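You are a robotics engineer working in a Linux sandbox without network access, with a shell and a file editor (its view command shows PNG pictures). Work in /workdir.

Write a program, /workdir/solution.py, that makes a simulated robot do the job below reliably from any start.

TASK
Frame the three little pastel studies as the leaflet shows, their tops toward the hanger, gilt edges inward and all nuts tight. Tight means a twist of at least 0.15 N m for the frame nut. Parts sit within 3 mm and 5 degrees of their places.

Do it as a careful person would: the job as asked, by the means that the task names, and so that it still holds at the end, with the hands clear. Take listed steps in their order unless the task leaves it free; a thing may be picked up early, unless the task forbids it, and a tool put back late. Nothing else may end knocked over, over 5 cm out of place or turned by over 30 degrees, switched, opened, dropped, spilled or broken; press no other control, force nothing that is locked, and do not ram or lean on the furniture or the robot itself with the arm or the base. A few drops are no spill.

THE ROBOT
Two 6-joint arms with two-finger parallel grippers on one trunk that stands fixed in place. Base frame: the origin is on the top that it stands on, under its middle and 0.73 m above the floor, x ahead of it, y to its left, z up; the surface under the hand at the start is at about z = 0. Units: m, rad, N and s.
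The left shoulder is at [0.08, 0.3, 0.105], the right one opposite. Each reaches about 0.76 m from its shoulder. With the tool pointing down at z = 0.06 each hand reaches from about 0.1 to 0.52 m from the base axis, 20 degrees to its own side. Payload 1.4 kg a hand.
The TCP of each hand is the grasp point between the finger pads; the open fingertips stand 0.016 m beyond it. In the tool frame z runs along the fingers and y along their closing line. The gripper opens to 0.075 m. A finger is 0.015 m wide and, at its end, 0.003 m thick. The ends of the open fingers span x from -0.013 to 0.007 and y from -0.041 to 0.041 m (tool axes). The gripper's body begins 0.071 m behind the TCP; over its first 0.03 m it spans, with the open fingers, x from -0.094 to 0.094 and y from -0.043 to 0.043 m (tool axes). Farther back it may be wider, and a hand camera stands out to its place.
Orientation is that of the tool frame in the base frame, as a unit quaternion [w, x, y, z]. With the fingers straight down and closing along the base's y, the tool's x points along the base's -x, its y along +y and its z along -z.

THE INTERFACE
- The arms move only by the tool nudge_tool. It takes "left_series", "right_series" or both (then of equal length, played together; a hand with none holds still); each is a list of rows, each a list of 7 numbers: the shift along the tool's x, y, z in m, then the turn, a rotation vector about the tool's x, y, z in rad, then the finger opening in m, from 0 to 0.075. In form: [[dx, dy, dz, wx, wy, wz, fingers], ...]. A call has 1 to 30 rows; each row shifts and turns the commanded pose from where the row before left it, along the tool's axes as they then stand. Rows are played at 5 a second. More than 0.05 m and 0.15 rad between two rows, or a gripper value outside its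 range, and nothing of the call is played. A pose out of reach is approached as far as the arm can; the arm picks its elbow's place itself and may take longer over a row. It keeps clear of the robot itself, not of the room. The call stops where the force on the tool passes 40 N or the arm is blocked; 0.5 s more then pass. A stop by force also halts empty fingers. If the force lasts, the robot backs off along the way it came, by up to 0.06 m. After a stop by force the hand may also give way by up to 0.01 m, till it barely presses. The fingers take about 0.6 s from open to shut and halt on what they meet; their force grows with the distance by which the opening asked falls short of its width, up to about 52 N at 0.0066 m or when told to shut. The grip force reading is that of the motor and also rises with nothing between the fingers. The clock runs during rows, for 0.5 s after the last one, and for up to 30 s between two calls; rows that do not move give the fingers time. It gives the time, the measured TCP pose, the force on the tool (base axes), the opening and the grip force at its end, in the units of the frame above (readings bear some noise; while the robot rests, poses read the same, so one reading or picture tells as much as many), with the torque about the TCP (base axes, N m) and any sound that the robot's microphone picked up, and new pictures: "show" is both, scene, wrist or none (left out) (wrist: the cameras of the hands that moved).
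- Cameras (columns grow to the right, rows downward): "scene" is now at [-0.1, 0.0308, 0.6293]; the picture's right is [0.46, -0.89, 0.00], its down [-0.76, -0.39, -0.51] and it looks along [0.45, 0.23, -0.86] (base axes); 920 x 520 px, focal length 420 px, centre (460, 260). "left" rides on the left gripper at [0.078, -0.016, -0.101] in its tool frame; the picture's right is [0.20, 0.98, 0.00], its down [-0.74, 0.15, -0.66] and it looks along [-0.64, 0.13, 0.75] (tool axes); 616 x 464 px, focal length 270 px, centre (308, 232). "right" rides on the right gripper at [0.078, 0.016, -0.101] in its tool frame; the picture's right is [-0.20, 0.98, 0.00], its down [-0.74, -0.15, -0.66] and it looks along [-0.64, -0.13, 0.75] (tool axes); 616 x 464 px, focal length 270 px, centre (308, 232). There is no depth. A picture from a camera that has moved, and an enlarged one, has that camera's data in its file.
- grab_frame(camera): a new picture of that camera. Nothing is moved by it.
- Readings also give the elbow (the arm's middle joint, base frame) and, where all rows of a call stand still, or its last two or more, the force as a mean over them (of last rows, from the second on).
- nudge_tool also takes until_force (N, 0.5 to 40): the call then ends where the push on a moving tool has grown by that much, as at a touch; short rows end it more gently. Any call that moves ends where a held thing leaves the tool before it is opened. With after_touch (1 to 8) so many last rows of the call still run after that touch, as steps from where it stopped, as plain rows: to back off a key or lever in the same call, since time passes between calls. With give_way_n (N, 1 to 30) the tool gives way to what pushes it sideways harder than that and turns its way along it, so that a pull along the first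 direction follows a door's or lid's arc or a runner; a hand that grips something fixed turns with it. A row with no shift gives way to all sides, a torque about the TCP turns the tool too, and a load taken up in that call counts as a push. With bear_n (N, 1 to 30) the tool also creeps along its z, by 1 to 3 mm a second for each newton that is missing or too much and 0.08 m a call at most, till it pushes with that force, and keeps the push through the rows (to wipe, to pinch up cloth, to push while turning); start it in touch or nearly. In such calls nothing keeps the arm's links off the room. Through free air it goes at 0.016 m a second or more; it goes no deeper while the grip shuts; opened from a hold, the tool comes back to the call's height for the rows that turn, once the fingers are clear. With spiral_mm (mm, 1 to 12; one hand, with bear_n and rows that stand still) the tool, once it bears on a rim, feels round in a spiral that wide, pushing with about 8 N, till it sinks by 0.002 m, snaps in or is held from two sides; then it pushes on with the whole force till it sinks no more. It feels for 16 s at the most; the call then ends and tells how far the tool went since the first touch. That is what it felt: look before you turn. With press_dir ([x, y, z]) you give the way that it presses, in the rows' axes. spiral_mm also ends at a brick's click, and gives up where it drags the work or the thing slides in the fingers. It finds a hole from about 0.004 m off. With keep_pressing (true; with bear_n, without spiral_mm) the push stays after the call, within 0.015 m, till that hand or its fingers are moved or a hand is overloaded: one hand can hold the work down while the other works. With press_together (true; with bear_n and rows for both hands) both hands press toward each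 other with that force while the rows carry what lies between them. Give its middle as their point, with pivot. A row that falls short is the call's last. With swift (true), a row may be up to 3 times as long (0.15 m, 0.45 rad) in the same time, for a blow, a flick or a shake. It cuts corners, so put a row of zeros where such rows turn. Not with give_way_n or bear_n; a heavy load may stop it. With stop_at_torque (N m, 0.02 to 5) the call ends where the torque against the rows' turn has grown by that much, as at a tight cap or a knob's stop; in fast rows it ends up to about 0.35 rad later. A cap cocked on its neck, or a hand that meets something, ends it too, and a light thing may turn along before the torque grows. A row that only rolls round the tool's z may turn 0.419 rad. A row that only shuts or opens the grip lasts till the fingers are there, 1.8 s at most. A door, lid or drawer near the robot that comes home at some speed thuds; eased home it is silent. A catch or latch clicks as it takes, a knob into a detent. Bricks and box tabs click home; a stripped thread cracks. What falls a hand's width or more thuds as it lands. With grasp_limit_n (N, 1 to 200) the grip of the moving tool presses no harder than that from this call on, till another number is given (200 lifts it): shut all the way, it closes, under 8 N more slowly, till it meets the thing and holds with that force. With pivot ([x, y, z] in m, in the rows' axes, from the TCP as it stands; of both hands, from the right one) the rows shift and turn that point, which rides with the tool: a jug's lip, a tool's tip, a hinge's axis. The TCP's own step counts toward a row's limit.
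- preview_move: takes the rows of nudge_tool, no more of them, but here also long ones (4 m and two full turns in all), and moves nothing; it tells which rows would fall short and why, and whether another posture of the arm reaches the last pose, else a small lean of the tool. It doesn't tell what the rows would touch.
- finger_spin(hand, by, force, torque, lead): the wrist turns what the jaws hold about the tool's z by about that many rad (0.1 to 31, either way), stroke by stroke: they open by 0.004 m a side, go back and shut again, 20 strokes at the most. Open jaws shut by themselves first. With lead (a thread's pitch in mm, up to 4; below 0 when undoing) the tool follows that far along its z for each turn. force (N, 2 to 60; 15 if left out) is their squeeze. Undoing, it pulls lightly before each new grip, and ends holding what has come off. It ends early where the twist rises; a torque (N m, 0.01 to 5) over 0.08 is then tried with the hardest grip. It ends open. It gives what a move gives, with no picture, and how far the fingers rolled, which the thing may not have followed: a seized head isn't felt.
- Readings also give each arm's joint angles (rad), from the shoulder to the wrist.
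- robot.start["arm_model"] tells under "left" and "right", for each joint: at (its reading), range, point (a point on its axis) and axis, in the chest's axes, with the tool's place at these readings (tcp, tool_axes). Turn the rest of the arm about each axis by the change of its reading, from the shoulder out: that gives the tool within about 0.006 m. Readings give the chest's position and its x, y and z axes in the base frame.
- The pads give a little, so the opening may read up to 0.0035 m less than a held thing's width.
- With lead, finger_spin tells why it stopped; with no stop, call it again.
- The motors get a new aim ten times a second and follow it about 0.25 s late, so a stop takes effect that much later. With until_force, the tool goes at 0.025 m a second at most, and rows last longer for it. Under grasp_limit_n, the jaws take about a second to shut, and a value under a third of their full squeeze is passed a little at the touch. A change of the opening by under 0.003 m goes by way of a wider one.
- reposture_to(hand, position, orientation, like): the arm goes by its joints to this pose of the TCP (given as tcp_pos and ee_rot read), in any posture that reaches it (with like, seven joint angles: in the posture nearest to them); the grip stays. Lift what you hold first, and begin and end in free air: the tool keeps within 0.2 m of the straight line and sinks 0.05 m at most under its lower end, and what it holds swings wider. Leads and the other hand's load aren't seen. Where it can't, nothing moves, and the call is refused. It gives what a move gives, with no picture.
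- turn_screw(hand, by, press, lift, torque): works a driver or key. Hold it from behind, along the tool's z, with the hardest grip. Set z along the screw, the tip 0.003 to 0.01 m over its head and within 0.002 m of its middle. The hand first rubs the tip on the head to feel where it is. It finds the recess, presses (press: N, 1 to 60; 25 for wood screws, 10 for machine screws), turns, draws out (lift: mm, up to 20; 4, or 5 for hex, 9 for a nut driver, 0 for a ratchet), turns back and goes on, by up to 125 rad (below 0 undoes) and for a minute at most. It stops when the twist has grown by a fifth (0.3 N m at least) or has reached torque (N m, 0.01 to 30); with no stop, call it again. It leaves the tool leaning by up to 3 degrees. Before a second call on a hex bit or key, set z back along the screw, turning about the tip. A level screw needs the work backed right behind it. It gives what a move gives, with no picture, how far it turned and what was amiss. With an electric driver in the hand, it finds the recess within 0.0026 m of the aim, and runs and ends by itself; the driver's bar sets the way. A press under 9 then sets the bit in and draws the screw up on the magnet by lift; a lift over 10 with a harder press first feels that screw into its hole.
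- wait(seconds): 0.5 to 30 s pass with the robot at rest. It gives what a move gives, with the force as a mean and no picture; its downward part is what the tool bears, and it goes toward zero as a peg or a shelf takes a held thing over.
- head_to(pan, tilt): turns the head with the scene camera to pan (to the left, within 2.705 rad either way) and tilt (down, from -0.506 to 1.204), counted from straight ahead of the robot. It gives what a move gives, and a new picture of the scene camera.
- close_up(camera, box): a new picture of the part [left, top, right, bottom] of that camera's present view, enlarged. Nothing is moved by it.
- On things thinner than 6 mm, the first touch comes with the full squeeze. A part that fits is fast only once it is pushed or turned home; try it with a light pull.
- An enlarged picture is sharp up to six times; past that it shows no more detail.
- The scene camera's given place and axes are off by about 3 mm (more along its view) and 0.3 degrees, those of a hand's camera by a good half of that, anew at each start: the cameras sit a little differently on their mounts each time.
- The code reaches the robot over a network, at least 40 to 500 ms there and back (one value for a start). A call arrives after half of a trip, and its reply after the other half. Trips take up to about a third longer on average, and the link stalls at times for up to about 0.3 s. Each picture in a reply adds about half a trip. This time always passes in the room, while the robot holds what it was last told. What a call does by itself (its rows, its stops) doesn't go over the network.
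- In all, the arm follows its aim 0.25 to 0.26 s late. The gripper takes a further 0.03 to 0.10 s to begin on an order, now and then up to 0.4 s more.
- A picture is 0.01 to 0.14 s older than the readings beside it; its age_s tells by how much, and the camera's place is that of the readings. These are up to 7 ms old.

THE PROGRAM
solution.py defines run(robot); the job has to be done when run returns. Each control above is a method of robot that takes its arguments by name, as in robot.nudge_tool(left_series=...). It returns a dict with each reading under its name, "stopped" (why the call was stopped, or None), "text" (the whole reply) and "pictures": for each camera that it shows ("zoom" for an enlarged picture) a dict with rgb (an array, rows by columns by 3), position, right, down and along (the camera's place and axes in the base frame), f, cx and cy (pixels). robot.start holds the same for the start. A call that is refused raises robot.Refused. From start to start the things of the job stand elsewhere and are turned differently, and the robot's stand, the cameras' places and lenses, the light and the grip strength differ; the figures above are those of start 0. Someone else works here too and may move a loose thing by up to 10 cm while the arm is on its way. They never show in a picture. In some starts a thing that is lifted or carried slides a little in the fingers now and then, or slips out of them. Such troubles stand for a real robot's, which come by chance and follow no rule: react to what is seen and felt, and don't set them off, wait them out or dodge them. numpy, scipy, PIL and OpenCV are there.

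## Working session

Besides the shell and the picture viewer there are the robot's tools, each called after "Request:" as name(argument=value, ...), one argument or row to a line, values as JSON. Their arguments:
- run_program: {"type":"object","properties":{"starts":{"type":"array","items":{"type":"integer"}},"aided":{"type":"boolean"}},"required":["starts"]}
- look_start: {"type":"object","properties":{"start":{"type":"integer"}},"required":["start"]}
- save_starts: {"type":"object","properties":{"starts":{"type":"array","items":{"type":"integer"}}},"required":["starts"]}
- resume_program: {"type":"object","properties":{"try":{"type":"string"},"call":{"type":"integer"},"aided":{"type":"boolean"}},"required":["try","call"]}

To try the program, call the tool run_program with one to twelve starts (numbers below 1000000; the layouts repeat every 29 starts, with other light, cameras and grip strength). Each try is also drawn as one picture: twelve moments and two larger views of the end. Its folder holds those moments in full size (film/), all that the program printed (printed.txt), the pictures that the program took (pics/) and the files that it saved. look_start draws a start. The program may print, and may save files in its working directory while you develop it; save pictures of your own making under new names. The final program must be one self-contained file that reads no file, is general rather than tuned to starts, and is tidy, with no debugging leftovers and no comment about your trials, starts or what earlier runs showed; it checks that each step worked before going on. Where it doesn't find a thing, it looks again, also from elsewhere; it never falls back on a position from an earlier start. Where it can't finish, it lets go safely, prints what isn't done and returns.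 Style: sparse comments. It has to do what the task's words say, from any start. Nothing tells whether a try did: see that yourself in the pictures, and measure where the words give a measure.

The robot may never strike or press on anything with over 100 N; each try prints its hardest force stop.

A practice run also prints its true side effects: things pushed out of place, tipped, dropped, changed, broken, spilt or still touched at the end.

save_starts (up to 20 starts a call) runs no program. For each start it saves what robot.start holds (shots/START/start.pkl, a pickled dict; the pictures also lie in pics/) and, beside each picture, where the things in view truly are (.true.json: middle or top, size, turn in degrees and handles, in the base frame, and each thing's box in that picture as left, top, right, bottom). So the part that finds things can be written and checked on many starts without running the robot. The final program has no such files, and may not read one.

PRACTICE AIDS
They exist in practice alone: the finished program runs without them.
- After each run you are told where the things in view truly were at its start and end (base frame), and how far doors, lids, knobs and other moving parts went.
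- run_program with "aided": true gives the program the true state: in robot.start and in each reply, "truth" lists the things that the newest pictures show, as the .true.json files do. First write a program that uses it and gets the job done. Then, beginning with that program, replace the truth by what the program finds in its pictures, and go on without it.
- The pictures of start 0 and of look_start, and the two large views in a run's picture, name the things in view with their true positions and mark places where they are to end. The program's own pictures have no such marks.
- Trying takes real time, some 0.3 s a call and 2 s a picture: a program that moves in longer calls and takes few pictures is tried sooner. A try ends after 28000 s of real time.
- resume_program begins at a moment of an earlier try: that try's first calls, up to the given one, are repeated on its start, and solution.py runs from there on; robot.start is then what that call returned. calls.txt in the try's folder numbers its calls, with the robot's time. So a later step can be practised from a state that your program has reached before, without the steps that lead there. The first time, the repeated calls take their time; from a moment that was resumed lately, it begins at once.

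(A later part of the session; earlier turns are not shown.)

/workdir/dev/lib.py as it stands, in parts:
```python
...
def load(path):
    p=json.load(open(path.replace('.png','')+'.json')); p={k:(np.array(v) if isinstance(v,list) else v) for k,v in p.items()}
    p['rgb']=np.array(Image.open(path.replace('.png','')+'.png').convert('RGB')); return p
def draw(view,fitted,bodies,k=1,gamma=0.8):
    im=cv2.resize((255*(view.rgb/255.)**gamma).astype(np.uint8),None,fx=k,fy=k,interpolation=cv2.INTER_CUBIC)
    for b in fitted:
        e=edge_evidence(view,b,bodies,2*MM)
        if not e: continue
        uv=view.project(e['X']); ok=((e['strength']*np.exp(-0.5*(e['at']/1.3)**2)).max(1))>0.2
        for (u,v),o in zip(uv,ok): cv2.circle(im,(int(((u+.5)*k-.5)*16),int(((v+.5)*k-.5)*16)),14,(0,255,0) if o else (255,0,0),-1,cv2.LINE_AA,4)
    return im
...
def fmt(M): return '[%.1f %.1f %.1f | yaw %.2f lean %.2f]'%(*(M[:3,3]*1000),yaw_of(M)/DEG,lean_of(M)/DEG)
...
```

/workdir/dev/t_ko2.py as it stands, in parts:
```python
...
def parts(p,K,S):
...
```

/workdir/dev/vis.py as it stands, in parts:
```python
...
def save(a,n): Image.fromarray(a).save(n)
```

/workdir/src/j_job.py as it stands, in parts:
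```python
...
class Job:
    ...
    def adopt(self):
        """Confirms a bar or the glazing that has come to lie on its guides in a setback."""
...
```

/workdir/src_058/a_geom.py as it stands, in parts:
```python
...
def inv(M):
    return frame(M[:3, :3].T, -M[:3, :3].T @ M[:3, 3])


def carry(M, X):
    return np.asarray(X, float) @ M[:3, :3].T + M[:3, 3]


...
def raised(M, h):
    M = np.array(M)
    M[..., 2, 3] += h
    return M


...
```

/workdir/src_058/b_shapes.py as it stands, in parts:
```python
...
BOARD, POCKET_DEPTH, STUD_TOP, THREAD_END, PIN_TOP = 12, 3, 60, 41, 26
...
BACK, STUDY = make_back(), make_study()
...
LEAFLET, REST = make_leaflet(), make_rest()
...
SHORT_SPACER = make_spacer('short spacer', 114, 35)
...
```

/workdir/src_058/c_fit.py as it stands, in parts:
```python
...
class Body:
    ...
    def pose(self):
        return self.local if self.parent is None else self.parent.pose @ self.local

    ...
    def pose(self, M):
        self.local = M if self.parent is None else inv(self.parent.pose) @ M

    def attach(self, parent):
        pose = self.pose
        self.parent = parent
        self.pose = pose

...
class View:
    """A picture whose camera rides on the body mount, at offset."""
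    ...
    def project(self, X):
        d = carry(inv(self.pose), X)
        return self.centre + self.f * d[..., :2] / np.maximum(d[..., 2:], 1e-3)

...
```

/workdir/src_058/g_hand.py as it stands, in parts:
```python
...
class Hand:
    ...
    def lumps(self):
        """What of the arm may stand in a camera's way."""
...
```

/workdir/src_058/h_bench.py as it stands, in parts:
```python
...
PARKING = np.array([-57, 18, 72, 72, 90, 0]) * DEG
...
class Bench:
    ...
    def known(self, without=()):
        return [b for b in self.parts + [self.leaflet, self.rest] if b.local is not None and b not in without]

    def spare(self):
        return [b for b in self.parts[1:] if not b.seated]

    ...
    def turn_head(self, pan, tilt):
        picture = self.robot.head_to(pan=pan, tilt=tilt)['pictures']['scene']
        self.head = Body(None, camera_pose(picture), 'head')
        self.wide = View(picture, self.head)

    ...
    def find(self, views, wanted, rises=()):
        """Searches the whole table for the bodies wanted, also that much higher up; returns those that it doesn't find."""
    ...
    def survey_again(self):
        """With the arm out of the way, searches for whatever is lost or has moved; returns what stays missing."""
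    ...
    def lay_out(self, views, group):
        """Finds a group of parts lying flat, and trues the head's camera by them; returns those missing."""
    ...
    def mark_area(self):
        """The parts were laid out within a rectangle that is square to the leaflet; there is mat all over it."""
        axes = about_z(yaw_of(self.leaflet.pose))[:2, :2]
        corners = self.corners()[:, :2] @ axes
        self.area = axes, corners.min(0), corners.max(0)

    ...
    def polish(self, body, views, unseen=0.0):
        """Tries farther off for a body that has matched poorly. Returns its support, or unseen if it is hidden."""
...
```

```bash
cd /workdir; cat /tmp/t_balk.py; ls dev; cat dev/fake.py; ls runs/058_start151 ; tail -30 runs/058_start151/printed.txt; ls runs/057_start122 | head -30
```

```text
import sys,os,glob; sys.path.insert(0,'/workdir/dev'); os.makedirs('/tmp/tb',exist_ok=True); os.chdir('/tmp/tb')
from dbg import *
import lib
lib.log=lambda *a: print('   ',*[str(x)[:60] for x in a][:4]) if str(a[0]).startswith('PLAN') else None
class R: pass
for f in sys.argv[1:]:
    job=restore('/workdir/runs/'+f,R())
    job.place=job.slide=job.rake=job.tighten=lambda *a:None
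    for n in (0,2):
        job.plan.tried=[np.eye(4)]*n; t=time.time(); job.next_step(); print(f,n,'%.1fs'%(time.time()-t))
__pycache__
allplans.sh
ana.py
build.py
dbg.py
e1.py
e2.py
e3.py
e4.py
e5.py
e6.py
e7.py
e8.py
ed.py
fake.py
kin.py
lg.sh
lib.py
lint.py
mon.sh
mont.py
mv.py
mv2.py
mvs.py
off.py
regroups.py
seg.sh
solution_056.py
solution_058.py
surv.py
t_a.py
t_b.py
t_c.py
t_d.py
t_e.py
t_f.py
t_find.py
t_g.py
t_g2.py
t_gl.py
t_glz.py
t_h.py
t_i.py
t_ko.py
t_ko2.py
t_ko3.py
t_ko4.py
t_ko5.py
t_m.py
t_nut.py
t_plan.py
t_seat.py
vis.py
wrapper.py
"""offline: planning from a saved start"""
from lib import *
import lib
lib.log=print
def offline(s=0,x=None):
    class R: start=pickle.load(open(f'/workdir/shots/{s}/start.pkl','rb'))
    job=Job(R); b=job.bench
    t=json.load(open(f'/workdir/shots/{s}/pics/000_scene.true.json'))['things']; B=truth_bodies(t)
    back=B[0].pose
    B.append(Body(NUT,back@flat(-0.235,0.162,0)))
    for p in b.parts:
        o=next(o for o in B if o.shape is p.shape and (p.shape is not STUDY or p.name in o.name)); B.remove(o); p.pose=o.pose
    b.leaflet.pose=back@flat(-0.056,-0.157,0); b.rest.pose=raised(b.parts[12].pose,-0.026)
    b.mark_area()
    if x is not None: b.hand.calibration.x[:len(x)]=x
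    return job
calls.txt
film
film.png
pics
printed.txt
solution.py
Setback: the long spacer has moved
Setback: lost sight of the long spacer in the hand
Setback: the arm stopped: stopped in row 1 (left hand): the force on the tool passed its limit at 40 N (the readings are from after the stop); the commanded pose is now the measured one
Setback: no way to bring the short spacer to its place
Setback: no way to bring the short spacer to its place
Setback: no way to bring the short spacer to its place
Setback: no way to bring the short spacer to its place
Setback: no way to bring the short spacer to its place
Setback: no way to bring the short spacer to its place
Giving up: no way to bring the short spacer to its place
Not done: short spacer, glazing, long moulding, long moulding, short moulding, short moulding, nut, nut, nut, nut
calls.txt
ck_041.pkl
ck_074.pkl
ck_078.pkl
ck_107.pkl
ck_132.pkl
ck_174.pkl
ck_196.pkl
ck_218.pkl
ck_255.pkl
ck_294.pkl
ck_323.pkl
ck_384.pkl
ck_421.pkl
ck_474.pkl
ck_527.pkl
ck_560.pkl
ck_580.pkl
ck_621.pkl
f014_0.jpg
f042_0.jpg
f075_0.jpg
f078_0.jpg
f078_1.jpg
f083_0.jpg
f083_1.jpg
f083_2.jpg
f108_0.jpg
f174_0.jpg
f174_1.jpg
```

```bash
cd /workdir; cat dev/dbg.py; grep -n "def look" -A48 src/*bench*.py | head -120; grep -n "def refit" -A22 src/*bench*.py; grep -n "def zoom" -A22 src/*bench*.py; grep -n "def wrist_view" -A10 src/*bench*.py; grep -n "def spare" -A5 src/*bench*.py; ls runs/058_start151/pics | tail; cat runs/058_start151/pics/905_zoom.json
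```

```text
"""dev hooks: logging, overlays, checkpoints"""
import lib
from lib import *
import os, copyreg
LOG=open('log.txt','w')
def log(*a): print(*a,file=LOG,flush=True)
lib.log=log
class Spy:
    def __init__(s,robot): s.r=robot; s.start=robot.start; s.Refused=robot.Refused; s.n=0; s.truth=robot.start.get('truth'); s.last=None; s.pics=0
    def __getattr__(s,name):
        def call(**kw):
            r=getattr(s.r,name)(**kw); s.n+=1; s.last=r; s.pics+=len(r.get('pictures') or {})
            if r.get('truth'): s.truth=r['truth']
            extra=[l for l in r['text'].split('\n') if l.strip() and not l.strip().startswith(("stops so far",'left_','right_','clock','chest','head','left joints','right joints'))]
            if name not in('grab_frame','close_up') and (r['stopped'] or extra): log('   #%d'%s.n,name,'stopped=',r['stopped'],' / '.join(extra)[:400])
            return r
        return call
SPY=[None]; T0=time.time()
_fit=lib.fit
def fit2(views,fitted,bodies,priors,reach,tries=0):
    before={b:b.local.copy() for b in priors}
    cov=_fit(views,fitted,bodies,priors,reach,tries)
    if sys._getframe(1).f_code.co_name=='search': return cov
    n=SPY[0].n
    log(' fit#%d %s reach %.0f'%(n,sys._getframe(1).f_code.co_name,reach*1e3),' '.join('%s:%.2f/%d'%(b.name[:1]+b.name.split()[-1][:3],b.support,b.seen) for b in fitted if b.seen>8))
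    if len(priors)<6:
        for k,b in enumerate(priors):
            log('     ',b.name,'moved',fd(gap(b.pose@inv(b.local)@before[b],b.pose)),'sd',fd(np.sqrt(np.diag(cov))[6*k:6*k+6]),fmt(b.pose))
    poor=agreement(fitted)[0]<0.72 or any(b.support<0.8 for b in priors if b in fitted and b.shape is not BACK)
    for k,v in enumerate(views if poor else []):
        Image.fromarray(draw(v,fitted,bodies,1.5 if v.rgb.shape[1]<700 else 1)).save('f%03d_%d.jpg'%(n,k),quality=88)
    return cov
import sys
lib.fit=fit2
SHAPES={s.name:s for s in (TUMBLED_NUT,BACK,STUDY,GLAZING,NUT,LEAFLET,REST,LONG_SPACER,SHORT_SPACER,LONG_MOULDING,SHORT_MOULDING)}
class P(pickle.Pickler):
    def persistent_id(s,o):
        if isinstance(o,Shape): return o.name
        if isinstance(o,Spy): return 'robot'
def checkpoint(job,tag):
    P(open('ck_%03d.pkl'%SPY[0].n,'wb')).dump(job); log('CHECKPOINT',SPY[0].n,tag,'t=%.0f'%(SPY[0].last or {}).get('clock',0),'pics',SPY[0].pics,'cpu %.0f wall %.0f'%(time.process_time(),time.time()-T0))
def restore(path,robot):
    class U(pickle.Unpickler):
        def persistent_load(s,i): return robot if i=='robot' else SHAPES[i]
    robot.n=int(path.split('ck_')[1][:-4])
    return U(open(path,'rb')).load()
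def begin(robot):
    SPY[0]=Spy(robot); return SPY[0]
def truth(*names):
    log('  truth',[(t['name'][-12:],t['centre'],t['yaw'],t['tilt']) for t in SPY[0].truth or [] if any(n in t['name'] for n in names)])
lib.truth=truth
MOVES=open('moves.txt','w')
_play=Hand.play
def play2(self,path,opening=None,**kw):
    a0,q0=self.aim,self.q
    r=_play(self,path,opening,**kw)
    prev=path[-2] if len(path)>1 else a0
    print(json.dumps(dict(n=SPY[0].n,a0=list(a0),q0=list(q0),prev=list(prev),a=list(self.aim),q=list(self.q),f=list(self.force),t=list(self.torque),w=self.width,step=kw.get('step',0.035),by=sys._getframe(2).f_code.co_name+'/'+sys._getframe(3).f_code.co_name)),file=MOVES,flush=True)
    return r
Hand.play=play2
import traceback
def steps(job,n,until=None):
    for k in range(n):
        open_=[s for s in job.slots if not s.done]
        if not open_ or until is not None and open_[0].stage>until: break
        try: job.next_step()
        except Trouble as t:
            log('TROUBLE',t); log(traceback.format_exc()[-600:]); checkpoint(job,'trouble'); return
        checkpoint(job,'step')
def measure(job,tag):
    b=job.bench; h=b.hand; cal=h.calibration
    pic=b.robot.grab_frame(camera='left')['pictures']['left']; v=b.wrist_view(pic)
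    q0=h.chain.joints(camera_pose(pic)@inv(h.lens))[0]
    h.body.pose=cal.pose(q0); J=cal.slopes(q0)[:,:6]; D=loose(2*MM,0.5*DEG)+J@np.diag(np.array([.5,2,2,3,1,1])*DEG)**2@J.T
    ps=[p for p in b.parts if not p.rides(h.body)]
    fit([v],ps,b.known(),{h.body:D},35*MM,6000)
    q=cal.solve(h.pose)[0]
    sup=sum(p.support*p.seen for p in ps)/sum(p.seen for p in ps)
    log('M',tag,'q',(q0/DEG).round(1),'true-read',((q-q0)/DEG).round(2),fd(gap(cal.pose(q0),h.pose)),'sup %.2f'%sup,'F',h.force,h.torque); h.body.pose=cal.pose(h.q)
def resume(robot,*paths):
    q=np.array(robot.start['left_joint angles'])[JOINTS]
    for p in paths:
        job=restore('/workdir/runs/%s/ck_%03d.pkl'%p,robot)
        if norm(job.hand.q-q)<0.012: log("resumed",p); upgrade(job); return job
    raise Exception('no checkpoint')
def mm(v): return (np.asarray(v)*1000).round(1).tolist()
lib.mm=mm

def upgrade(job):
    c=job.hand.calibration
    if not hasattr(c,"shunned"): c.shunned=[]
    b=job.bench
    if not hasattr(job.plan,'whim'):
        b.parking=np.r_[-1.0,0.447,1.33,1.382,1.566,0.009]; job.plan.whim=0.01; job.origin=None
        for p in b.known(): p.askew=False; p.seated=any(s.part is p for s in job.slots)
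        old=job.slots; job.slots=make_slots()
        for s,o in zip(job.slots,old): s.part=o.part
        b.area=(about_z(-2*DEG)[:2,:2],np.array([0.15,-0.09]),np.array([0.88,0.345]))
    for s in job.slots: s.turns=getattr(s,'turns',0.0)
    for p in b.parts+[b.leaflet,b.rest]: p.sideways=getattr(p,'sideways',False)
    job.subject=getattr(job,'subject',None); job.plan.tried=getattr(job.plan,'tried',[])
def step_done(job): checkpoint(job,'step')
def setback(job,t): log('TROUBLE',t); log(traceback.format_exc()[-700:]); checkpoint(job,'trouble')
lib.step_done,lib.setback=step_done,setback

def carry_on(job,n,setbacks=1,most=5):
    bench=job.bench
    for _ in range(n+most):
        if all(s.done for s in job.slots) or n==0: return
        try:
            if setbacks: job.regroup(job.subject if setbacks>1 else None)
            job.next_step(); step_done(job); setbacks,job.plan.tried=0,[]; n-=1
        except Trouble as t:
            print('Setback',t); setback(job,t); setbacks+=1
            if setbacks>most: return
        job.plan.whim=0.01+0.3*setbacks

_note=Hand.note
def note2(self,reply):
    _note(self,reply); self.force=np.array(reply['left_force']); self.torque=np.array(reply['left_ft_torque'])
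Hand.note=note2
179:    def look(self, free=None, views=None):
180-        """Fits the hand, and the bodies in free {body: covariance}, to views; the first is by the hand's camera."""
181-        hand, free = self.hand, free or {}
182-        views = views or [self.wrist_view()]
183-        parts = self.known([self.leaflet])
184-        still = [b for b in parts if not b.rides(hand.body)]
185-        doubt = hand.calibration.doubt(hand.q)
186-        reach = min(3.5 * np.sqrt(doubt[:3, :3].trace() / 3 + doubt[3:, 3:].trace() * 0.003), 35 * MM)
187-        for way in SWAY:  # a lone nut is found only from nearby
188-            hand.body.pose = hand.calibration.pose(hand.q)
189-            hand.body.pose = moved(hand.pose, views[0].pose[:3, :3] @ way * 9 * MM)
190-            cov = fit(views[:1], still, self.known(), {hand.body: doubt}, reach, int(reach / MM) ** 2 * 6)
191-            support, seen = agreement(still)
192-            if support > 0.75 or seen > 70:
193-                break
194-        if free:
195-            doubt = np.linalg.inv(np.linalg.inv(25 * cov + loose(1 * MM, 0.3 * DEG)) + np.linalg.inv(doubt))
196-            spread = max(np.sqrt(c[0, 0] + c[5, 5] * b.shape.size[0] ** 2 / 4) for b, c in free.items())
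197-            reach = np.clip(2.5 * spread, 4 * MM, 30 * MM)
198-            cov = fit(views, parts, self.known(), {hand.body: doubt, **free}, reach, int(reach / MM) ** 2 * 10)
199-        support, seen = agreement(still)
200-        if support > 0.65 and seen > 25:
201-            hand.calibration.learn(hand.q, hand.pose, cov[:6, :6])
202-        hand.body.pose = hand.calibration.pose(hand.q)
203-        return support, cov
204-
205-    def refit(self, body, doubt, views, reach):
206-        fit(views, self.riders(body), self.known(), {body: doubt}, reach, int(reach / MM) ** 2 * 10)
207-
208-    def polish(self, body, views, unseen=0.0):
209-        """Tries farther off for a body that has matched poorly. Returns its support, or unseen if it is hidden."""
210-        before, (support, share) = body.local, self.agreement(body)
211-        if support < 0.82:
212-            self.refit(body, lying(7 * MM, 2.5 * DEG), views, 16 * MM)
213-            better, shown = self.agreement(body)
214-            log('polish', body.name, '%.2f/%.2f -> %.2f/%.2f' % (support, share, better, shown), fd(gap(before, body.local)))
215-            if better > max(support + 0.08, 0.7) and shown > 0.15:
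216-                return better
217-            body.local = before
218-        return support if share > 0.1 else unseen
219-
220-    def study(self, body, doubt, unseen=0.0):
221-        """Fits body to pictures by both cameras; tells whether they bear it out."""
222-        views = [self.wrist_view(), self.zoom(carry(body.pose, body.shape.corners))]
223-        self.look({body: doubt}, views)
224-        return body is self.held or self.polish(body, views, unseen) > 0.55
205:    def refit(self, body, doubt, views, reach):
206-        fit(views, self.riders(body), self.known(), {body: doubt}, reach, int(reach / MM) ** 2 * 10)
207-
208-    def polish(self, body, views, unseen=0.0):
209-        """Tries farther off for a body that has matched poorly. Returns its support, or unseen if it is hidden."""
210-        before, (support, share) = body.local, self.agreement(body)
211-        if support < 0.82:
212-            self.refit(body, lying(7 * MM, 2.5 * DEG), views, 16 * MM)
213-            better, shown = self.agreement(body)
214-            log('polish', body.name, '%.2f/%.2f -> %.2f/%.2f' % (support, share, better, shown), fd(gap(before, body.local)))
215-            if better > max(support + 0.08, 0.7) and shown > 0.15:
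216-                return better
217-            body.local = before
218-        return support if share > 0.1 else unseen
219-
220-    def study(self, body, doubt, unseen=0.0):
221-        """Fits body to pictures by both cameras; tells whether they bear it out."""
222-        views = [self.wrist_view(), self.zoom(carry(body.pose, body.shape.corners))]
223-        self.look({body: doubt}, views)
224-        return body is self.held or self.polish(body, views, unseen) > 0.55
47:    def zoom(self, X, margin=12 * MM):
48-        """An enlarged picture of the points X by the head's camera."""
49-        uv = self.wide.project(np.vstack([X + margin * d for d in np.vstack([np.eye(3), -np.eye(3)])]))
50-        size = np.array(self.wide.rgb.shape[1::-1])
51-        half = size / 2 * np.clip((np.ptp(uv, axis=0) / size).max(), 1 / 6, 1)
52-        centre = np.clip((uv.min(0) + uv.max(0)) / 2, half, size - half)
53-        reply = self.robot.close_up(camera='scene', box=[int(v) for v in np.r_[centre - half, centre + half]])
54-        return View(reply['pictures']['zoom'], self.head, blockers=self.hand.lumps())
55-
56-    def wrist_view(self, picture=None):
57-        picture = picture or self.robot.grab_frame(camera='left')['pictures']['left']
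58-        hand = self.hand
59-        return View(picture, hand.body, hand.lens, [(hand.body, fingers(hand.width) + [PALM], 2 * MM)])
60-
61-    def tiles(self):
62-        (near, far), sides = TABLE
63-        cuts = np.linspace(near + 0.04, far - 0.02, 4)
64-        return [self.zoom(np.array([[x, y * 0.85, 0.02] for x in ends for y in sides])) for ends in zip(cuts, cuts[1:])]
65-
66-    def find(self, views, wanted, rises=()):
67-        """Searches the whole table for the bodies wanted, also that much higher up; returns those that it doesn't find."""
68-        for b in wanted:
69-            b.parent, b.local, b.shape = None, None, NUT if b.shape is TUMBLED_NUT else b.shape
56:    def wrist_view(self, picture=None):
57-        picture = picture or self.robot.grab_frame(camera='left')['pictures']['left']
58-        hand = self.hand
59-        return View(picture, hand.body, hand.lens, [(hand.body, fingers(hand.width) + [PALM], 2 * MM)])
60-
61-    def tiles(self):
62-        (near, far), sides = TABLE
63-        cuts = np.linspace(near + 0.04, far - 0.02, 4)
64-        return [self.zoom(np.array([[x, y * 0.85, 0.02] for x in ends for y in sides])) for ends in zip(cuts, cuts[1:])]
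65-
66-    def find(self, views, wanted, rises=()):
25:    def spare(self):
26-        return [b for b in self.parts[1:] if not b.seated]
27-
28-    def corners(self):
29-        return np.vstack([carry(b.pose, b.shape.corners) for b in self.parts])
30-
942_zoom.json
942_zoom.png
943_zoom.json
943_zoom.png
944_zoom.json
944_zoom.png
945_zoom.json
945_zoom.png
946_zoom.json
946_zoom.png
{"position": [-0.0843, 0.0194, 0.643], "right": [0.2479, -0.9688, 0.0], "down": [-0.7275, -0.1862, -0.6604], "along": [0.6397, 0.1637, -0.751], "f": 1578.6, "cx": 294.9, "cy": 572.5, "age_s": 0.029}
```

```bash
cd /workdir; grep -n "def survey_again" -B2 -A75 src/*bench*.py; grep -n "class Slot" -A50 src/*.py | cut -d- -f3- | head -70
```

```text
111-            part.shape, part.parent, part.local = kept
112-
113:    def survey_again(self):
114-        """With the arm out of the way, searches for whatever is lost or has moved; returns what stays missing."""
115-        for attempt, (pan, tilt) in enumerate(HEAD_VIEWS[:1] + HEAD_VIEWS[::-1]):
116-            if attempt:
117-                self.turn_head(pan, tilt)
118-            views = self.tiles()
119-            if attempt:
120-                fit(views, self.known([self.leaflet]), self.known(), {self.head: loose(4 * MM, 0.35 * DEG)}, 12 * MM, 1000)
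121-            strays = self.strays(views)
122-            if self.back in strays:
123-                whole = Body(merged(self.back, [b for b in self.parts if b.seated]), None)
124-                found = search(Overhead(views, [self.leaflet]), whole, [self.leaflet], [MAT])
125-                self.back.pose = flat(*found[0].pose[:2, 3], MAT, yaw_of(found[0].pose)) if found else self.back.pose
126-                strays = self.strays(views)
127-            missing = self.recover(views, [b for b in self.spare() if b in strays or b.local is None])
128-            if not missing and self.back not in strays:
129-                break
130-        if self.back in strays:
131-            raise Trouble('the frame is not found')
132-        return missing
133-
134-    def lay_out(self, views, group):
135-        """Finds a group of parts lying flat, and trues the head's camera by them; returns those missing."""
136-        missing = self.find(views, group)
137-        found = [b for b in self.parts if b.local is not None]
138-        for b in found:
139-            b.local[2, 3], b.askew = MAT + REST.size[2] * (b.shape is GLAZING), False
140-        priors = {b: lying(6 * MM, 2 * DEG) for b in found}
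141-        fit(views, found, self.known(), {self.head: loose(4 * MM, 0.35 * DEG), **priors}, 5 * MM)
142-        return missing
143-
144-    def first_survey(self):
145-        start_q, start_view = self.hand.q, self.wrist_view(self.robot.start['pictures']['left'])
146-        self.hand.play([PARKING])
147-        for pan, tilt in HEAD_VIEWS:
148-            self.turn_head(pan, tilt)
149-            views = self.tiles()
150-            for b in self.parts:
151-                b.local = None
152-            missing = self.find([self.wide], [self.leaflet]) or self.lay_out(views, self.parts[:-5]) or self.lay_out(views, self.parts[-5:])
153-            if not missing:
154-                break
155-        else:
156-            raise Trouble('not found: ' + ', '.join(b.name for b in missing))
157-        for b in self.parts:
158-            self.polish(b, views)
159-        fit([self.wide], [self.leaflet], [self.leaflet], {self.leaflet: lying(6 * MM, 1 * DEG)}, 12 * MM, 200)
160-        self.rest.pose = raised(next(b for b in self.parts if b.shape is GLAZING).pose, -REST.size[2])
161-        self.refit(self.rest, lying(4 * MM, 1.5 * DEG), views, 8 * MM)
162-        self.mark_area()
163-        q, self.hand.q = self.hand.q, start_q
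164-        self.look(views=[start_view])
165-        self.hand.q = q
166-        self.hand.body.pose = self.hand.calibration.pose(q)
167-
168-    def mark_area(self):
169-        """The parts were laid out within a rectangle that is square to the leaflet; there is mat all over it."""
170-        axes = about_z(yaw_of(self.leaflet.pose))[:2, :2]
171-        corners = self.corners()[:, :2] @ axes
172-        self.area = axes, corners.min(0), corners.max(0)
173-
174-    def inside(self, X):
175-        """How far the points X are within that rectangle."""
176-        axes, low, high = self.area
177-        return np.minimum(X[..., :2] @ axes - low, high - X[..., :2] @ axes).min(-1)
178-
179-    def look(self, free=None, views=None):
180-        """Fits the hand, and the bodies in free {body: covariance}, to views; the first is by the hand's camera."""
181-        hand, free = self.hand, free or {}
182-        views = views or [self.wrist_view()]
183-        parts = self.known([self.leaflet])
184-        still = [b for b in parts if not b.rides(hand.body)]
185-        doubt = hand.calibration.doubt(hand.q)
186-        reach = min(3.5 * np.sqrt(doubt[:3, :3].trace() / 3 + doubt[3:, 3:].trace() * 0.003), 35 * MM)
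187-        for way in SWAY:  # a lone nut is found only from nearby
188-            hand.body.pose = hand.calibration.pose(hand.q)
src/i_plan.py:12:class Slot:
    """A place on the back. entry is the height over it at which the part first meets its guide."""

    def __init__(self, stage, shape, x, y, z, yaw, entry, name=''):
        self.stage, self.shape, self.name, self.entry = stage, shape, name or shape.name, entry * MM
        turns = range(0, 360, {NUT: 20, LONG_SPACER: 180, SHORT_SPACER: 180, GLAZING: 180}.get(shape, 360))
        self.poses = np.array([flat(x * MM, y * MM, z * MM, (yaw + t) * DEG) for t in turns])
        self.part, self.tight, self.turns = None, shape is not NUT, 0.0

    @property
    def done(self):
        return self.part is not None and self.tight

    @property
    def ledge(self):
        """The height at which the part may catch on the end of the studs' thread."""
        return self.entry - (STUD_TOP - THREAD_END) * MM


def make_slots():
    slots = [Slot(0, STUDY, x, 0, BOARD - POCKET_DEPTH, 0, POCKET_DEPTH, name) for name, x in POCKETS.items()]
    slots += [Slot(1, LONG_SPACER, 0, y, BOARD, 0, STUD_TOP - BOARD) for y in both(68)]
    slots += [Slot(2, SHORT_SPACER, x, 0, BOARD, 90, PIN_TOP - BOARD) for x in both(125)]
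    slots += [Slot(3, GLAZING, 0, 0, 30, 0, STUD_TOP - 30)]
    slots += [Slot(4, LONG_MOULDING, 0, y, 33, 180 * (y > 0), STUD_TOP - 33) for y in both(68)]
    slots += [Slot(5, SHORT_MOULDING, x, 0, 33, np.sign(x) * 90, STUD_TOP - 40) for x in both(125)]
    return slots + [Slot(6, NUT, x, y, 47, 0, STUD_TOP - 47) for x, y in STUDS]


def girth(shape):
    return shape.size[{STUDY: 0, GLAZING: 2}.get(shape, 1)]


def marks_of(shape):
    """The points of a part that have to meet their places."""
    return shape.holes if len(shape.holes) else shape.corners[shape.corners[:, 2] == 0]


def sole_of(shape):
    """Points that cover a part's footprint, just off the ground."""
    return np.unique((part_skin(shape) * [1, 1, 0] / (4 * MM)).round(), axis=0) * 4 * MM + 3 * MM * UP


def hanging(pose, marks, heights):
    """pose, raised and tipped so that its marks are about that much higher."""
    z, along, across = np.linalg.lstsq(np.c_[np.ones(len(marks)), marks[:, :2]], heights, rcond=None)[0]
    return pose @ frame(turn([across, -along, 0]), z * UP)


def straddle(shape, yaw, along, pitch, roll=0.0):
    """The hand across a part, with the lower finger's end just over the part's underside."""
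```

```bash
cd /workdir; sed -n 1,46p src/*bench*.py; head -12 runs/058_start151/calls.txt | cut -c1-200; tail -22 runs/058_start151/calls.txt | cut -c1-200; ls runs/058_start151/pics | head -20; ls runs/058_start151/pics | grep -v json | tail -48 | tr '\n' ' '; ls shots | tr '\n' ' '; cat dev/lib.py
```

```text
# ---------------------------------------------------------------- keeping track of the table

KIT = [(BACK, '')] + [(shape, '') for shape in (LONG_SPACER, LONG_MOULDING, SHORT_MOULDING, SHORT_SPACER) for _ in range(2)]
KIT += [(STUDY, name) for name in PAINTINGS] + [(GLAZING, '')] + [(NUT, '')] * 4
PARKING = np.array([-57, 18, 72, 72, 90, 0]) * DEG
HEAD_VIEWS = [(0.25, 0.85), (0.1, 0.75), (0.45, 0.95)]
SWAY = np.array([[0, 0, 0], [1, 0, 0], [-1, 0, 0], [0, 1, 0], [0, -1, 0], [0.7, 0.7, 0], [-0.7, -0.7, 0],
                 [0.7, -0.7, 0], [-0.7, 0.7, 0], [0, 0, 0]])
RISES = np.array([10, 20, 33, 47]) * MM
WHITE_SPOTS = np.array([[x, y, BOARD] for x in (-108, -37, 37, 108) for y in range(-50, 51, 10)]) * MM


class Bench:
    """Where everything is, as the head's and the hand's camera tell."""

    def __init__(self, robot):
        self.robot, self.hand = robot, Hand(robot)
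        self.parts = [Body(shape, None, name) for shape, name in KIT]
        self.back, self.leaflet, self.rest = self.parts[0], Body(LEAFLET, None), Body(REST, None)
        self.head = self.wide = self.white = self.held = self.area = None

    def known(self, without=()):
        return [b for b in self.parts + [self.leaflet, self.rest] if b.local is not None and b not in without]

    def spare(self):
        return [b for b in self.parts[1:] if not b.seated]

    def corners(self):
        return np.vstack([carry(b.pose, b.shape.corners) for b in self.parts])

    def riders(self, body):
        return [b for b in self.known() if b.rides(body)]

    def agreement(self, body):
        """The support of body with what rides on it, and the share of it that was seen."""
        support, seen = agreement(self.riders(body))
        return support, seen / body.shape.weight.sum()

    def relief(self, *without):
        return Relief([b for b in self.known() if not any(b.rides(w) for w in without if w)], self.hand.chain.foot)

    def turn_head(self, pan, tilt):
        picture = self.robot.head_to(pan=pan, tilt=tilt)['pictures']['scene']
        self.head = Body(None, camera_pose(picture), 'head')
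        self.wide = View(picture, self.head)

1 3.1 s nudge_tool
2 4.5 s head_to
3 4.8 s close_up
4 5.0 s close_up
5 5.3 s close_up
6 39.4 s nudge_tool
7 39.6 s grab_frame
8 43.7 s nudge_tool
9 43.9 s grab_frame
10 48.0 s nudge_tool
11 48.2 s grab_frame
12 52.3 s nudge_tool
873 1196.1 s close_up
874 1201.4 s close_up
875 1201.6 s close_up
876 1201.9 s close_up
877 1205.1 s nudge_tool
878 1206.7 s nudge_tool
879 1206.9 s close_up
880 1207.2 s close_up
881 1207.4 s close_up
882 1210.6 s close_up
883 1210.9 s close_up
884 1211.1 s close_up
885 1214.0 s nudge_tool
886 1215.7 s nudge_tool
887 1215.8 s close_up
888 1216.1 s close_up
889 1216.3 s close_up
890 1219.6 s close_up
891 1219.8 s close_up
892 1220.1 s close_up
893 1223.1 s nudge_tool
894 1224.7 s nudge_tool
000_left.json
000_left.png
000_right.json
000_right.png
000_scene.json
000_scene.png
002_scene.json
002_scene.png
003_zoom.json
003_zoom.png
004_zoom.json
004_zoom.png
005_zoom.json
005_zoom.png
008_left.json
008_left.png
010_left.json
010_left.png
013_left.json
013_left.png
844_zoom.png 850_left.png 851_zoom.png 857_left.png 858_zoom.png 863_left.png 864_zoom.png 871_left.png 872_zoom.png 875_left.png 876_zoom.png 883_left.png 884_zoom.png 892_left.png 893_zoom.png 903_zoom.png 904_zoom.png 905_zoom.png 908_zoom.png 909_zoom.png 910_zoom.png 911_zoom.png 912_zoom.png 913_zoom.png 916_zoom.png 917_zoom.png 918_zoom.png 919_zoom.png 920_zoom.png 921_zoom.png 924_zoom.png 925_zoom.png 926_zoom.png 927_zoom.png 928_zoom.png 929_zoom.png 932_zoom.png 934_zoom.png 935_zoom.png 936_zoom.png 937_zoom.png 938_zoom.png 941_zoom.png 942_zoom.png 943_zoom.png 944_zoom.png 945_zoom.png 946_zoom.png 0 1 10 11 12 13 14 15 16 17 18 19 2 20 21 22 23 24 25 26 27 28 3 4 5 6 7 8 9 import glob, json, pickle, time
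for _f in sorted(glob.glob('/workdir/src/[a-z]_*.py')):
    exec(compile(open(_f).read(),_f,'exec'))
from PIL import Image
np.set_printoptions(precision=4,suppress=True,linewidth=200)
def save(a,n='/tmp/m.png'): Image.fromarray(np.clip(a,0,255).astype(np.uint8)).save(n)
def load(path):
    p=json.load(open(path.replace('.png','')+'.json')); p={k:(np.array(v) if isinstance(v,list) else v) for k,v in p.items()}
    p['rgb']=np.array(Image.open(path.replace('.png','')+'.png').convert('RGB')); return p
def draw(view,fitted,bodies,k=1,gamma=0.8):
    im=cv2.resize((255*(view.rgb/255.)**gamma).astype(np.uint8),None,fx=k,fy=k,interpolation=cv2.INTER_CUBIC)
    for b in fitted:
        e=edge_evidence(view,b,bodies,2*MM)
        if not e: continue
        uv=view.project(e['X']); ok=((e['strength']*np.exp(-0.5*(e['at']/1.3)**2)).max(1))>0.2
        for (u,v),o in zip(uv,ok): cv2.circle(im,(int(((u+.5)*k-.5)*16),int(((v+.5)*k-.5)*16)),14,(0,255,0) if o else (255,0,0),-1,cv2.LINE_AA,4)
    return im
SH={'frame back':BACK,'long spacer':LONG_SPACER,'short spacer':SHORT_SPACER,'long moulding':LONG_MOULDING,'short moulding':SHORT_MOULDING,'glazing sheet':GLAZING,'frame nut':NUT}
def truth_bodies(things):
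    out=[]
    for t in things:
        s=SH.get(t['name'],STUDY if 'study' in t['name'] else None)
        if s is None: continue
        yaw=t['yaw']*DEG+(np.pi if s in (BACK,STUDY) else 0)
        M=flat(t['centre'][0],t['centre'][1],t['foot_top_z'][0],yaw)
        if s is BACK: M=M@frame(None,[0,0.0115,0])
        out.append(Body(s,M,t['name']))
    return out
def qpose(r,h='left'):
    q=r[h+'_ee_rot']; return frame(Rotation.from_quat([q[1],q[2],q[3],q[0]]).as_matrix(),r[h+'_tcp_pos'])
def fmt(M): return '[%.1f %.1f %.1f | yaw %.2f lean %.2f]'%(*(M[:3,3]*1000),yaw_of(M)/DEG,lean_of(M)/DEG)
def fd(d): return '[%s | %s]'%(' '.join('%.1f'%(x*1000) for x in d[:3]),' '.join('%.2f'%(x/DEG) for x in d[3:]))
```

```bash
mkdir -p /tmp/ta; cd /tmp/ta; cat > /tmp/t_adopt.py <<'E'
import sys,os,glob; sys.path.insert(0,'/workdir/dev'); os.chdir('/tmp/ta')
from lib import *
import lib
lib.log=lambda *a: print('   ',*[str(x)[:110] for x in a]); lib.truth=lambda *a:None; lib.mm=lambda v:(np.asarray(v)*1000).round(1).tolist()
D='/workdir/runs/058_start151/pics/'
class R:
    start=pickle.load(open('/workdir/shots/6/start.pkl','rb'))
    def head_to(**k): return {'pictures':{'scene':load(D+'002_scene')}}
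job=Job(R); b=job.bench; h=job.hand
h.q=PARKING.copy(); h.body.pose=h.calibration.pose(h.q)
b.turn_head(0,0)
V=lambda *n:[View(load(D+'%03d_zoom'%k),b.head,blockers=h.lumps()) for k in n]
views=V(3,4,5)
print(b.find([b.wide],[b.leaflet]) or b.lay_out(views,b.parts[:-5]) or b.lay_out(views,b.parts[-5:]))
for p in b.parts: b.polish(p,views)
b.rest.pose=raised(b.parts[12].pose,-REST.size[2]); b.mark_area()
for s in job.slots[:5]:
    p=next(p for p in b.spare() if p.name==s.name); p.attach(b.back); p.local=s.poses[0]; p.seated=True; s.part=p
b.tiles=lambda:V(903,904,905); b.turn_head=lambda *a:None
print('missing',b.survey_again())
for p in b.spare():
    if p.shape is SHORT_SPACER: print(p.name,fmt(inv(b.back.pose)@p.pose),p.parent is b.back)
blank=load(D+'008_left'); blank['rgb']=np.full_like(blank['rgb'],120)
R.grab_frame=lambda **k:{'pictures':{'left':blank}}
def zoom(X,margin=0):
    def inside(v): uv=v.project(X); return ((uv>0)&(uv<[920,520])).all(1).mean()
    v=max(V(903,904,905),key=inside); print('zoom share',inside(v)); return v
b.zoom=zoom
job.press_home=lambda *a:print('press')
for k in range(3):
    t=time.time(); job.adopt(); print([(s.name,bool(s.part)) for s in job.slots[5:7]],'%.1fs'%(time.time()-t))
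E
timeout 250 python3 /tmp/t_adopt.py
```

```text
[]
    polish back 0.20/3.33 -> 0.22/3.35 [13.0 3.1 -0.0 | 0.00 0.00 3.91]
    polish short spacer 0.02/0.61 -> 0.07/0.61 [-10.8 -3.7 -0.0 | -0.00 -0.00 1.50]
    polish short spacer 0.06/0.59 -> 0.09/0.59 [0.1 1.4 0.0 | -0.00 0.00 0.86]
    polish nut 0.78/0.45 -> 0.78/0.45 [-0.0 -0.0 -0.0 | -0.00 0.00 0.02]
    polish short spacer 0.02/0.61 -> 0.07/0.61 [-10.8 -3.7 -0.0 | -0.00 -0.00 1.50]
    polish short spacer 0.06/0.59 -> 0.09/0.59 [0.1 1.4 0.0 | -0.00 0.00 0.86]
missing []
short spacer [-126.6 1.3 14.7 | yaw 92.27 lean 3.06] False
short spacer [108.1 2.3 15.3 | yaw 93.18 lean 2.99] False
zoom share 0.95
          guess [0.7, 4.3] 1.00 72
          guess [0.2, 0.6] 1.00 72
          guess [0.2, 0.9] 1.00 72
          guess [0.5, 0.5] 1.00 72
          guess [0.5, 0.8] 1.00 72
    SEATED? short spacer [[0.5, 0.2, 0.1], [0.6, 0.2, 0.2]] 1.03 72
[('short spacer', True), ('short spacer', False)] 3.1s
[('short spacer', True), ('short spacer', False)] 0.0s
[('short spacer', True), ('short spacer', False)] 0.0s
```

```bash
cd /tmp/ta; cat >> /tmp/t_adopt.py <<'E'
v=zoom(carry(b.back.pose,BACK.corners))
Image.fromarray(draw(v,[p for p in b.parts if p.shape is SHORT_SPACER],b.known(),1.5)).save('/tmp/ta/a.png')
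print(BOARD,PIN_TOP,STUD_TOP,THREAD_END,[ (s.name,s.ledge) for s in job.slots[3:10]], fmt(b.back.pose))
for p in b.parts:
    if p.shape is SHORT_SPACER: print(p.support,p.seen,fmt(p.pose))
import pickle
E
timeout 250 python3 /tmp/t_adopt.py | tail -3; cd /workdir; sed -n 66,112p src/*bench*.py
```

```text
12 26 60 41 [('long spacer', 0.029), ('long spacer', 0.029), ('short spacer', -0.004999999999999999), ('short spacer', -0.004999999999999999), ('glazing', 0.011), ('long moulding', 0.008), ('long moulding', 0.008)] [515.1 195.6 9.0 | yaw 23.10 lean 0.00]
1.03 72.53033975069572 [400.5 147.0 21.0 | yaw 113.03 lean 0.00]
0.9860670038325331 65.6074543645999 [613.5 240.1 24.3 | yaw 116.28 lean 2.99]
    def find(self, views, wanted, rises=()):
        """Searches the whole table for the bodies wanted, also that much higher up; returns those that it doesn't find."""
        for b in wanted:
            b.parent, b.local, b.shape = None, None, NUT if b.shape is TUMBLED_NUT else b.shape
        overhead = Overhead(views, [b for b in [self.leaflet] if b.local is not None])
        for (shape, _), group in itertools.groupby(wanted, lambda b: (b.shape, b.name)):
            group = list(group)
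            if shape is STUDY and self.white is None:
                continue
            heights = [MAT + REST.size[2] * (shape is GLAZING)] + [MAT + rise for rise in rises]
            for trial in search(overhead, group[0], self.known([self.rest]), heights, self.white, 6 + 2 * len(group)):
                foreign = self.area is not None and self.inside(trial.pose[:3, 3]) < -0.1
                if group and not foreign and not clashes(trial, self.known([self.rest]), views):
                    body = group.pop(0)
                    body.askew = trial.askew or abs(trial.pose[2, 3] - heights[0]) > 2.5 * MM
                    body.shape, body.pose = trial.shape, trial.pose
            if shape is BACK and not group:
                self.white = colour_at(views, carry(self.back.pose, WHITE_SPOTS), [])
        return [b for b in wanted if b.local is None]

    def strays(self, views):
        """Corrects the poses of the loose things; returns those that the views don't show near where they were."""
        things = [b for b in [self.back] + self.spare() if b.local is not None]
        before = [b.local for b in things]
        fit(views, self.known([self.leaflet]), self.known(), {b: lying(1.5 * MM, 0.7 * DEG) for b in things}, 4 * MM)
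        for b, local in zip(things, before):
            support, share = self.agreement(b)
            if support < 0.75 or share < 0.2:
                b.local = local
        return [b for b in things if self.polish(b, views, 1.0) < 0.55]

    def recover(self, views, lost):
        """Finds and measures the parts lost, which may lie on other things; returns those still missing."""
        missing = self.find(views, lost, RISES)
        for b in lost:
            if b.local is not None and not b.askew:
                b.local[2, 3] = MAT + REST.size[2] * (b.shape is GLAZING)
                self.refit(b, lying(3 * MM, 1 * DEG), views, 5 * MM)
                self.polish(b, views)
        return missing

    def question(self, part):
        """Searches afresh for a part that may lie otherwise than is thought."""
        kept = part.shape, part.parent, part.local
        if self.recover(self.tiles(), [part]):
            part.shape, part.parent, part.local = kept
```

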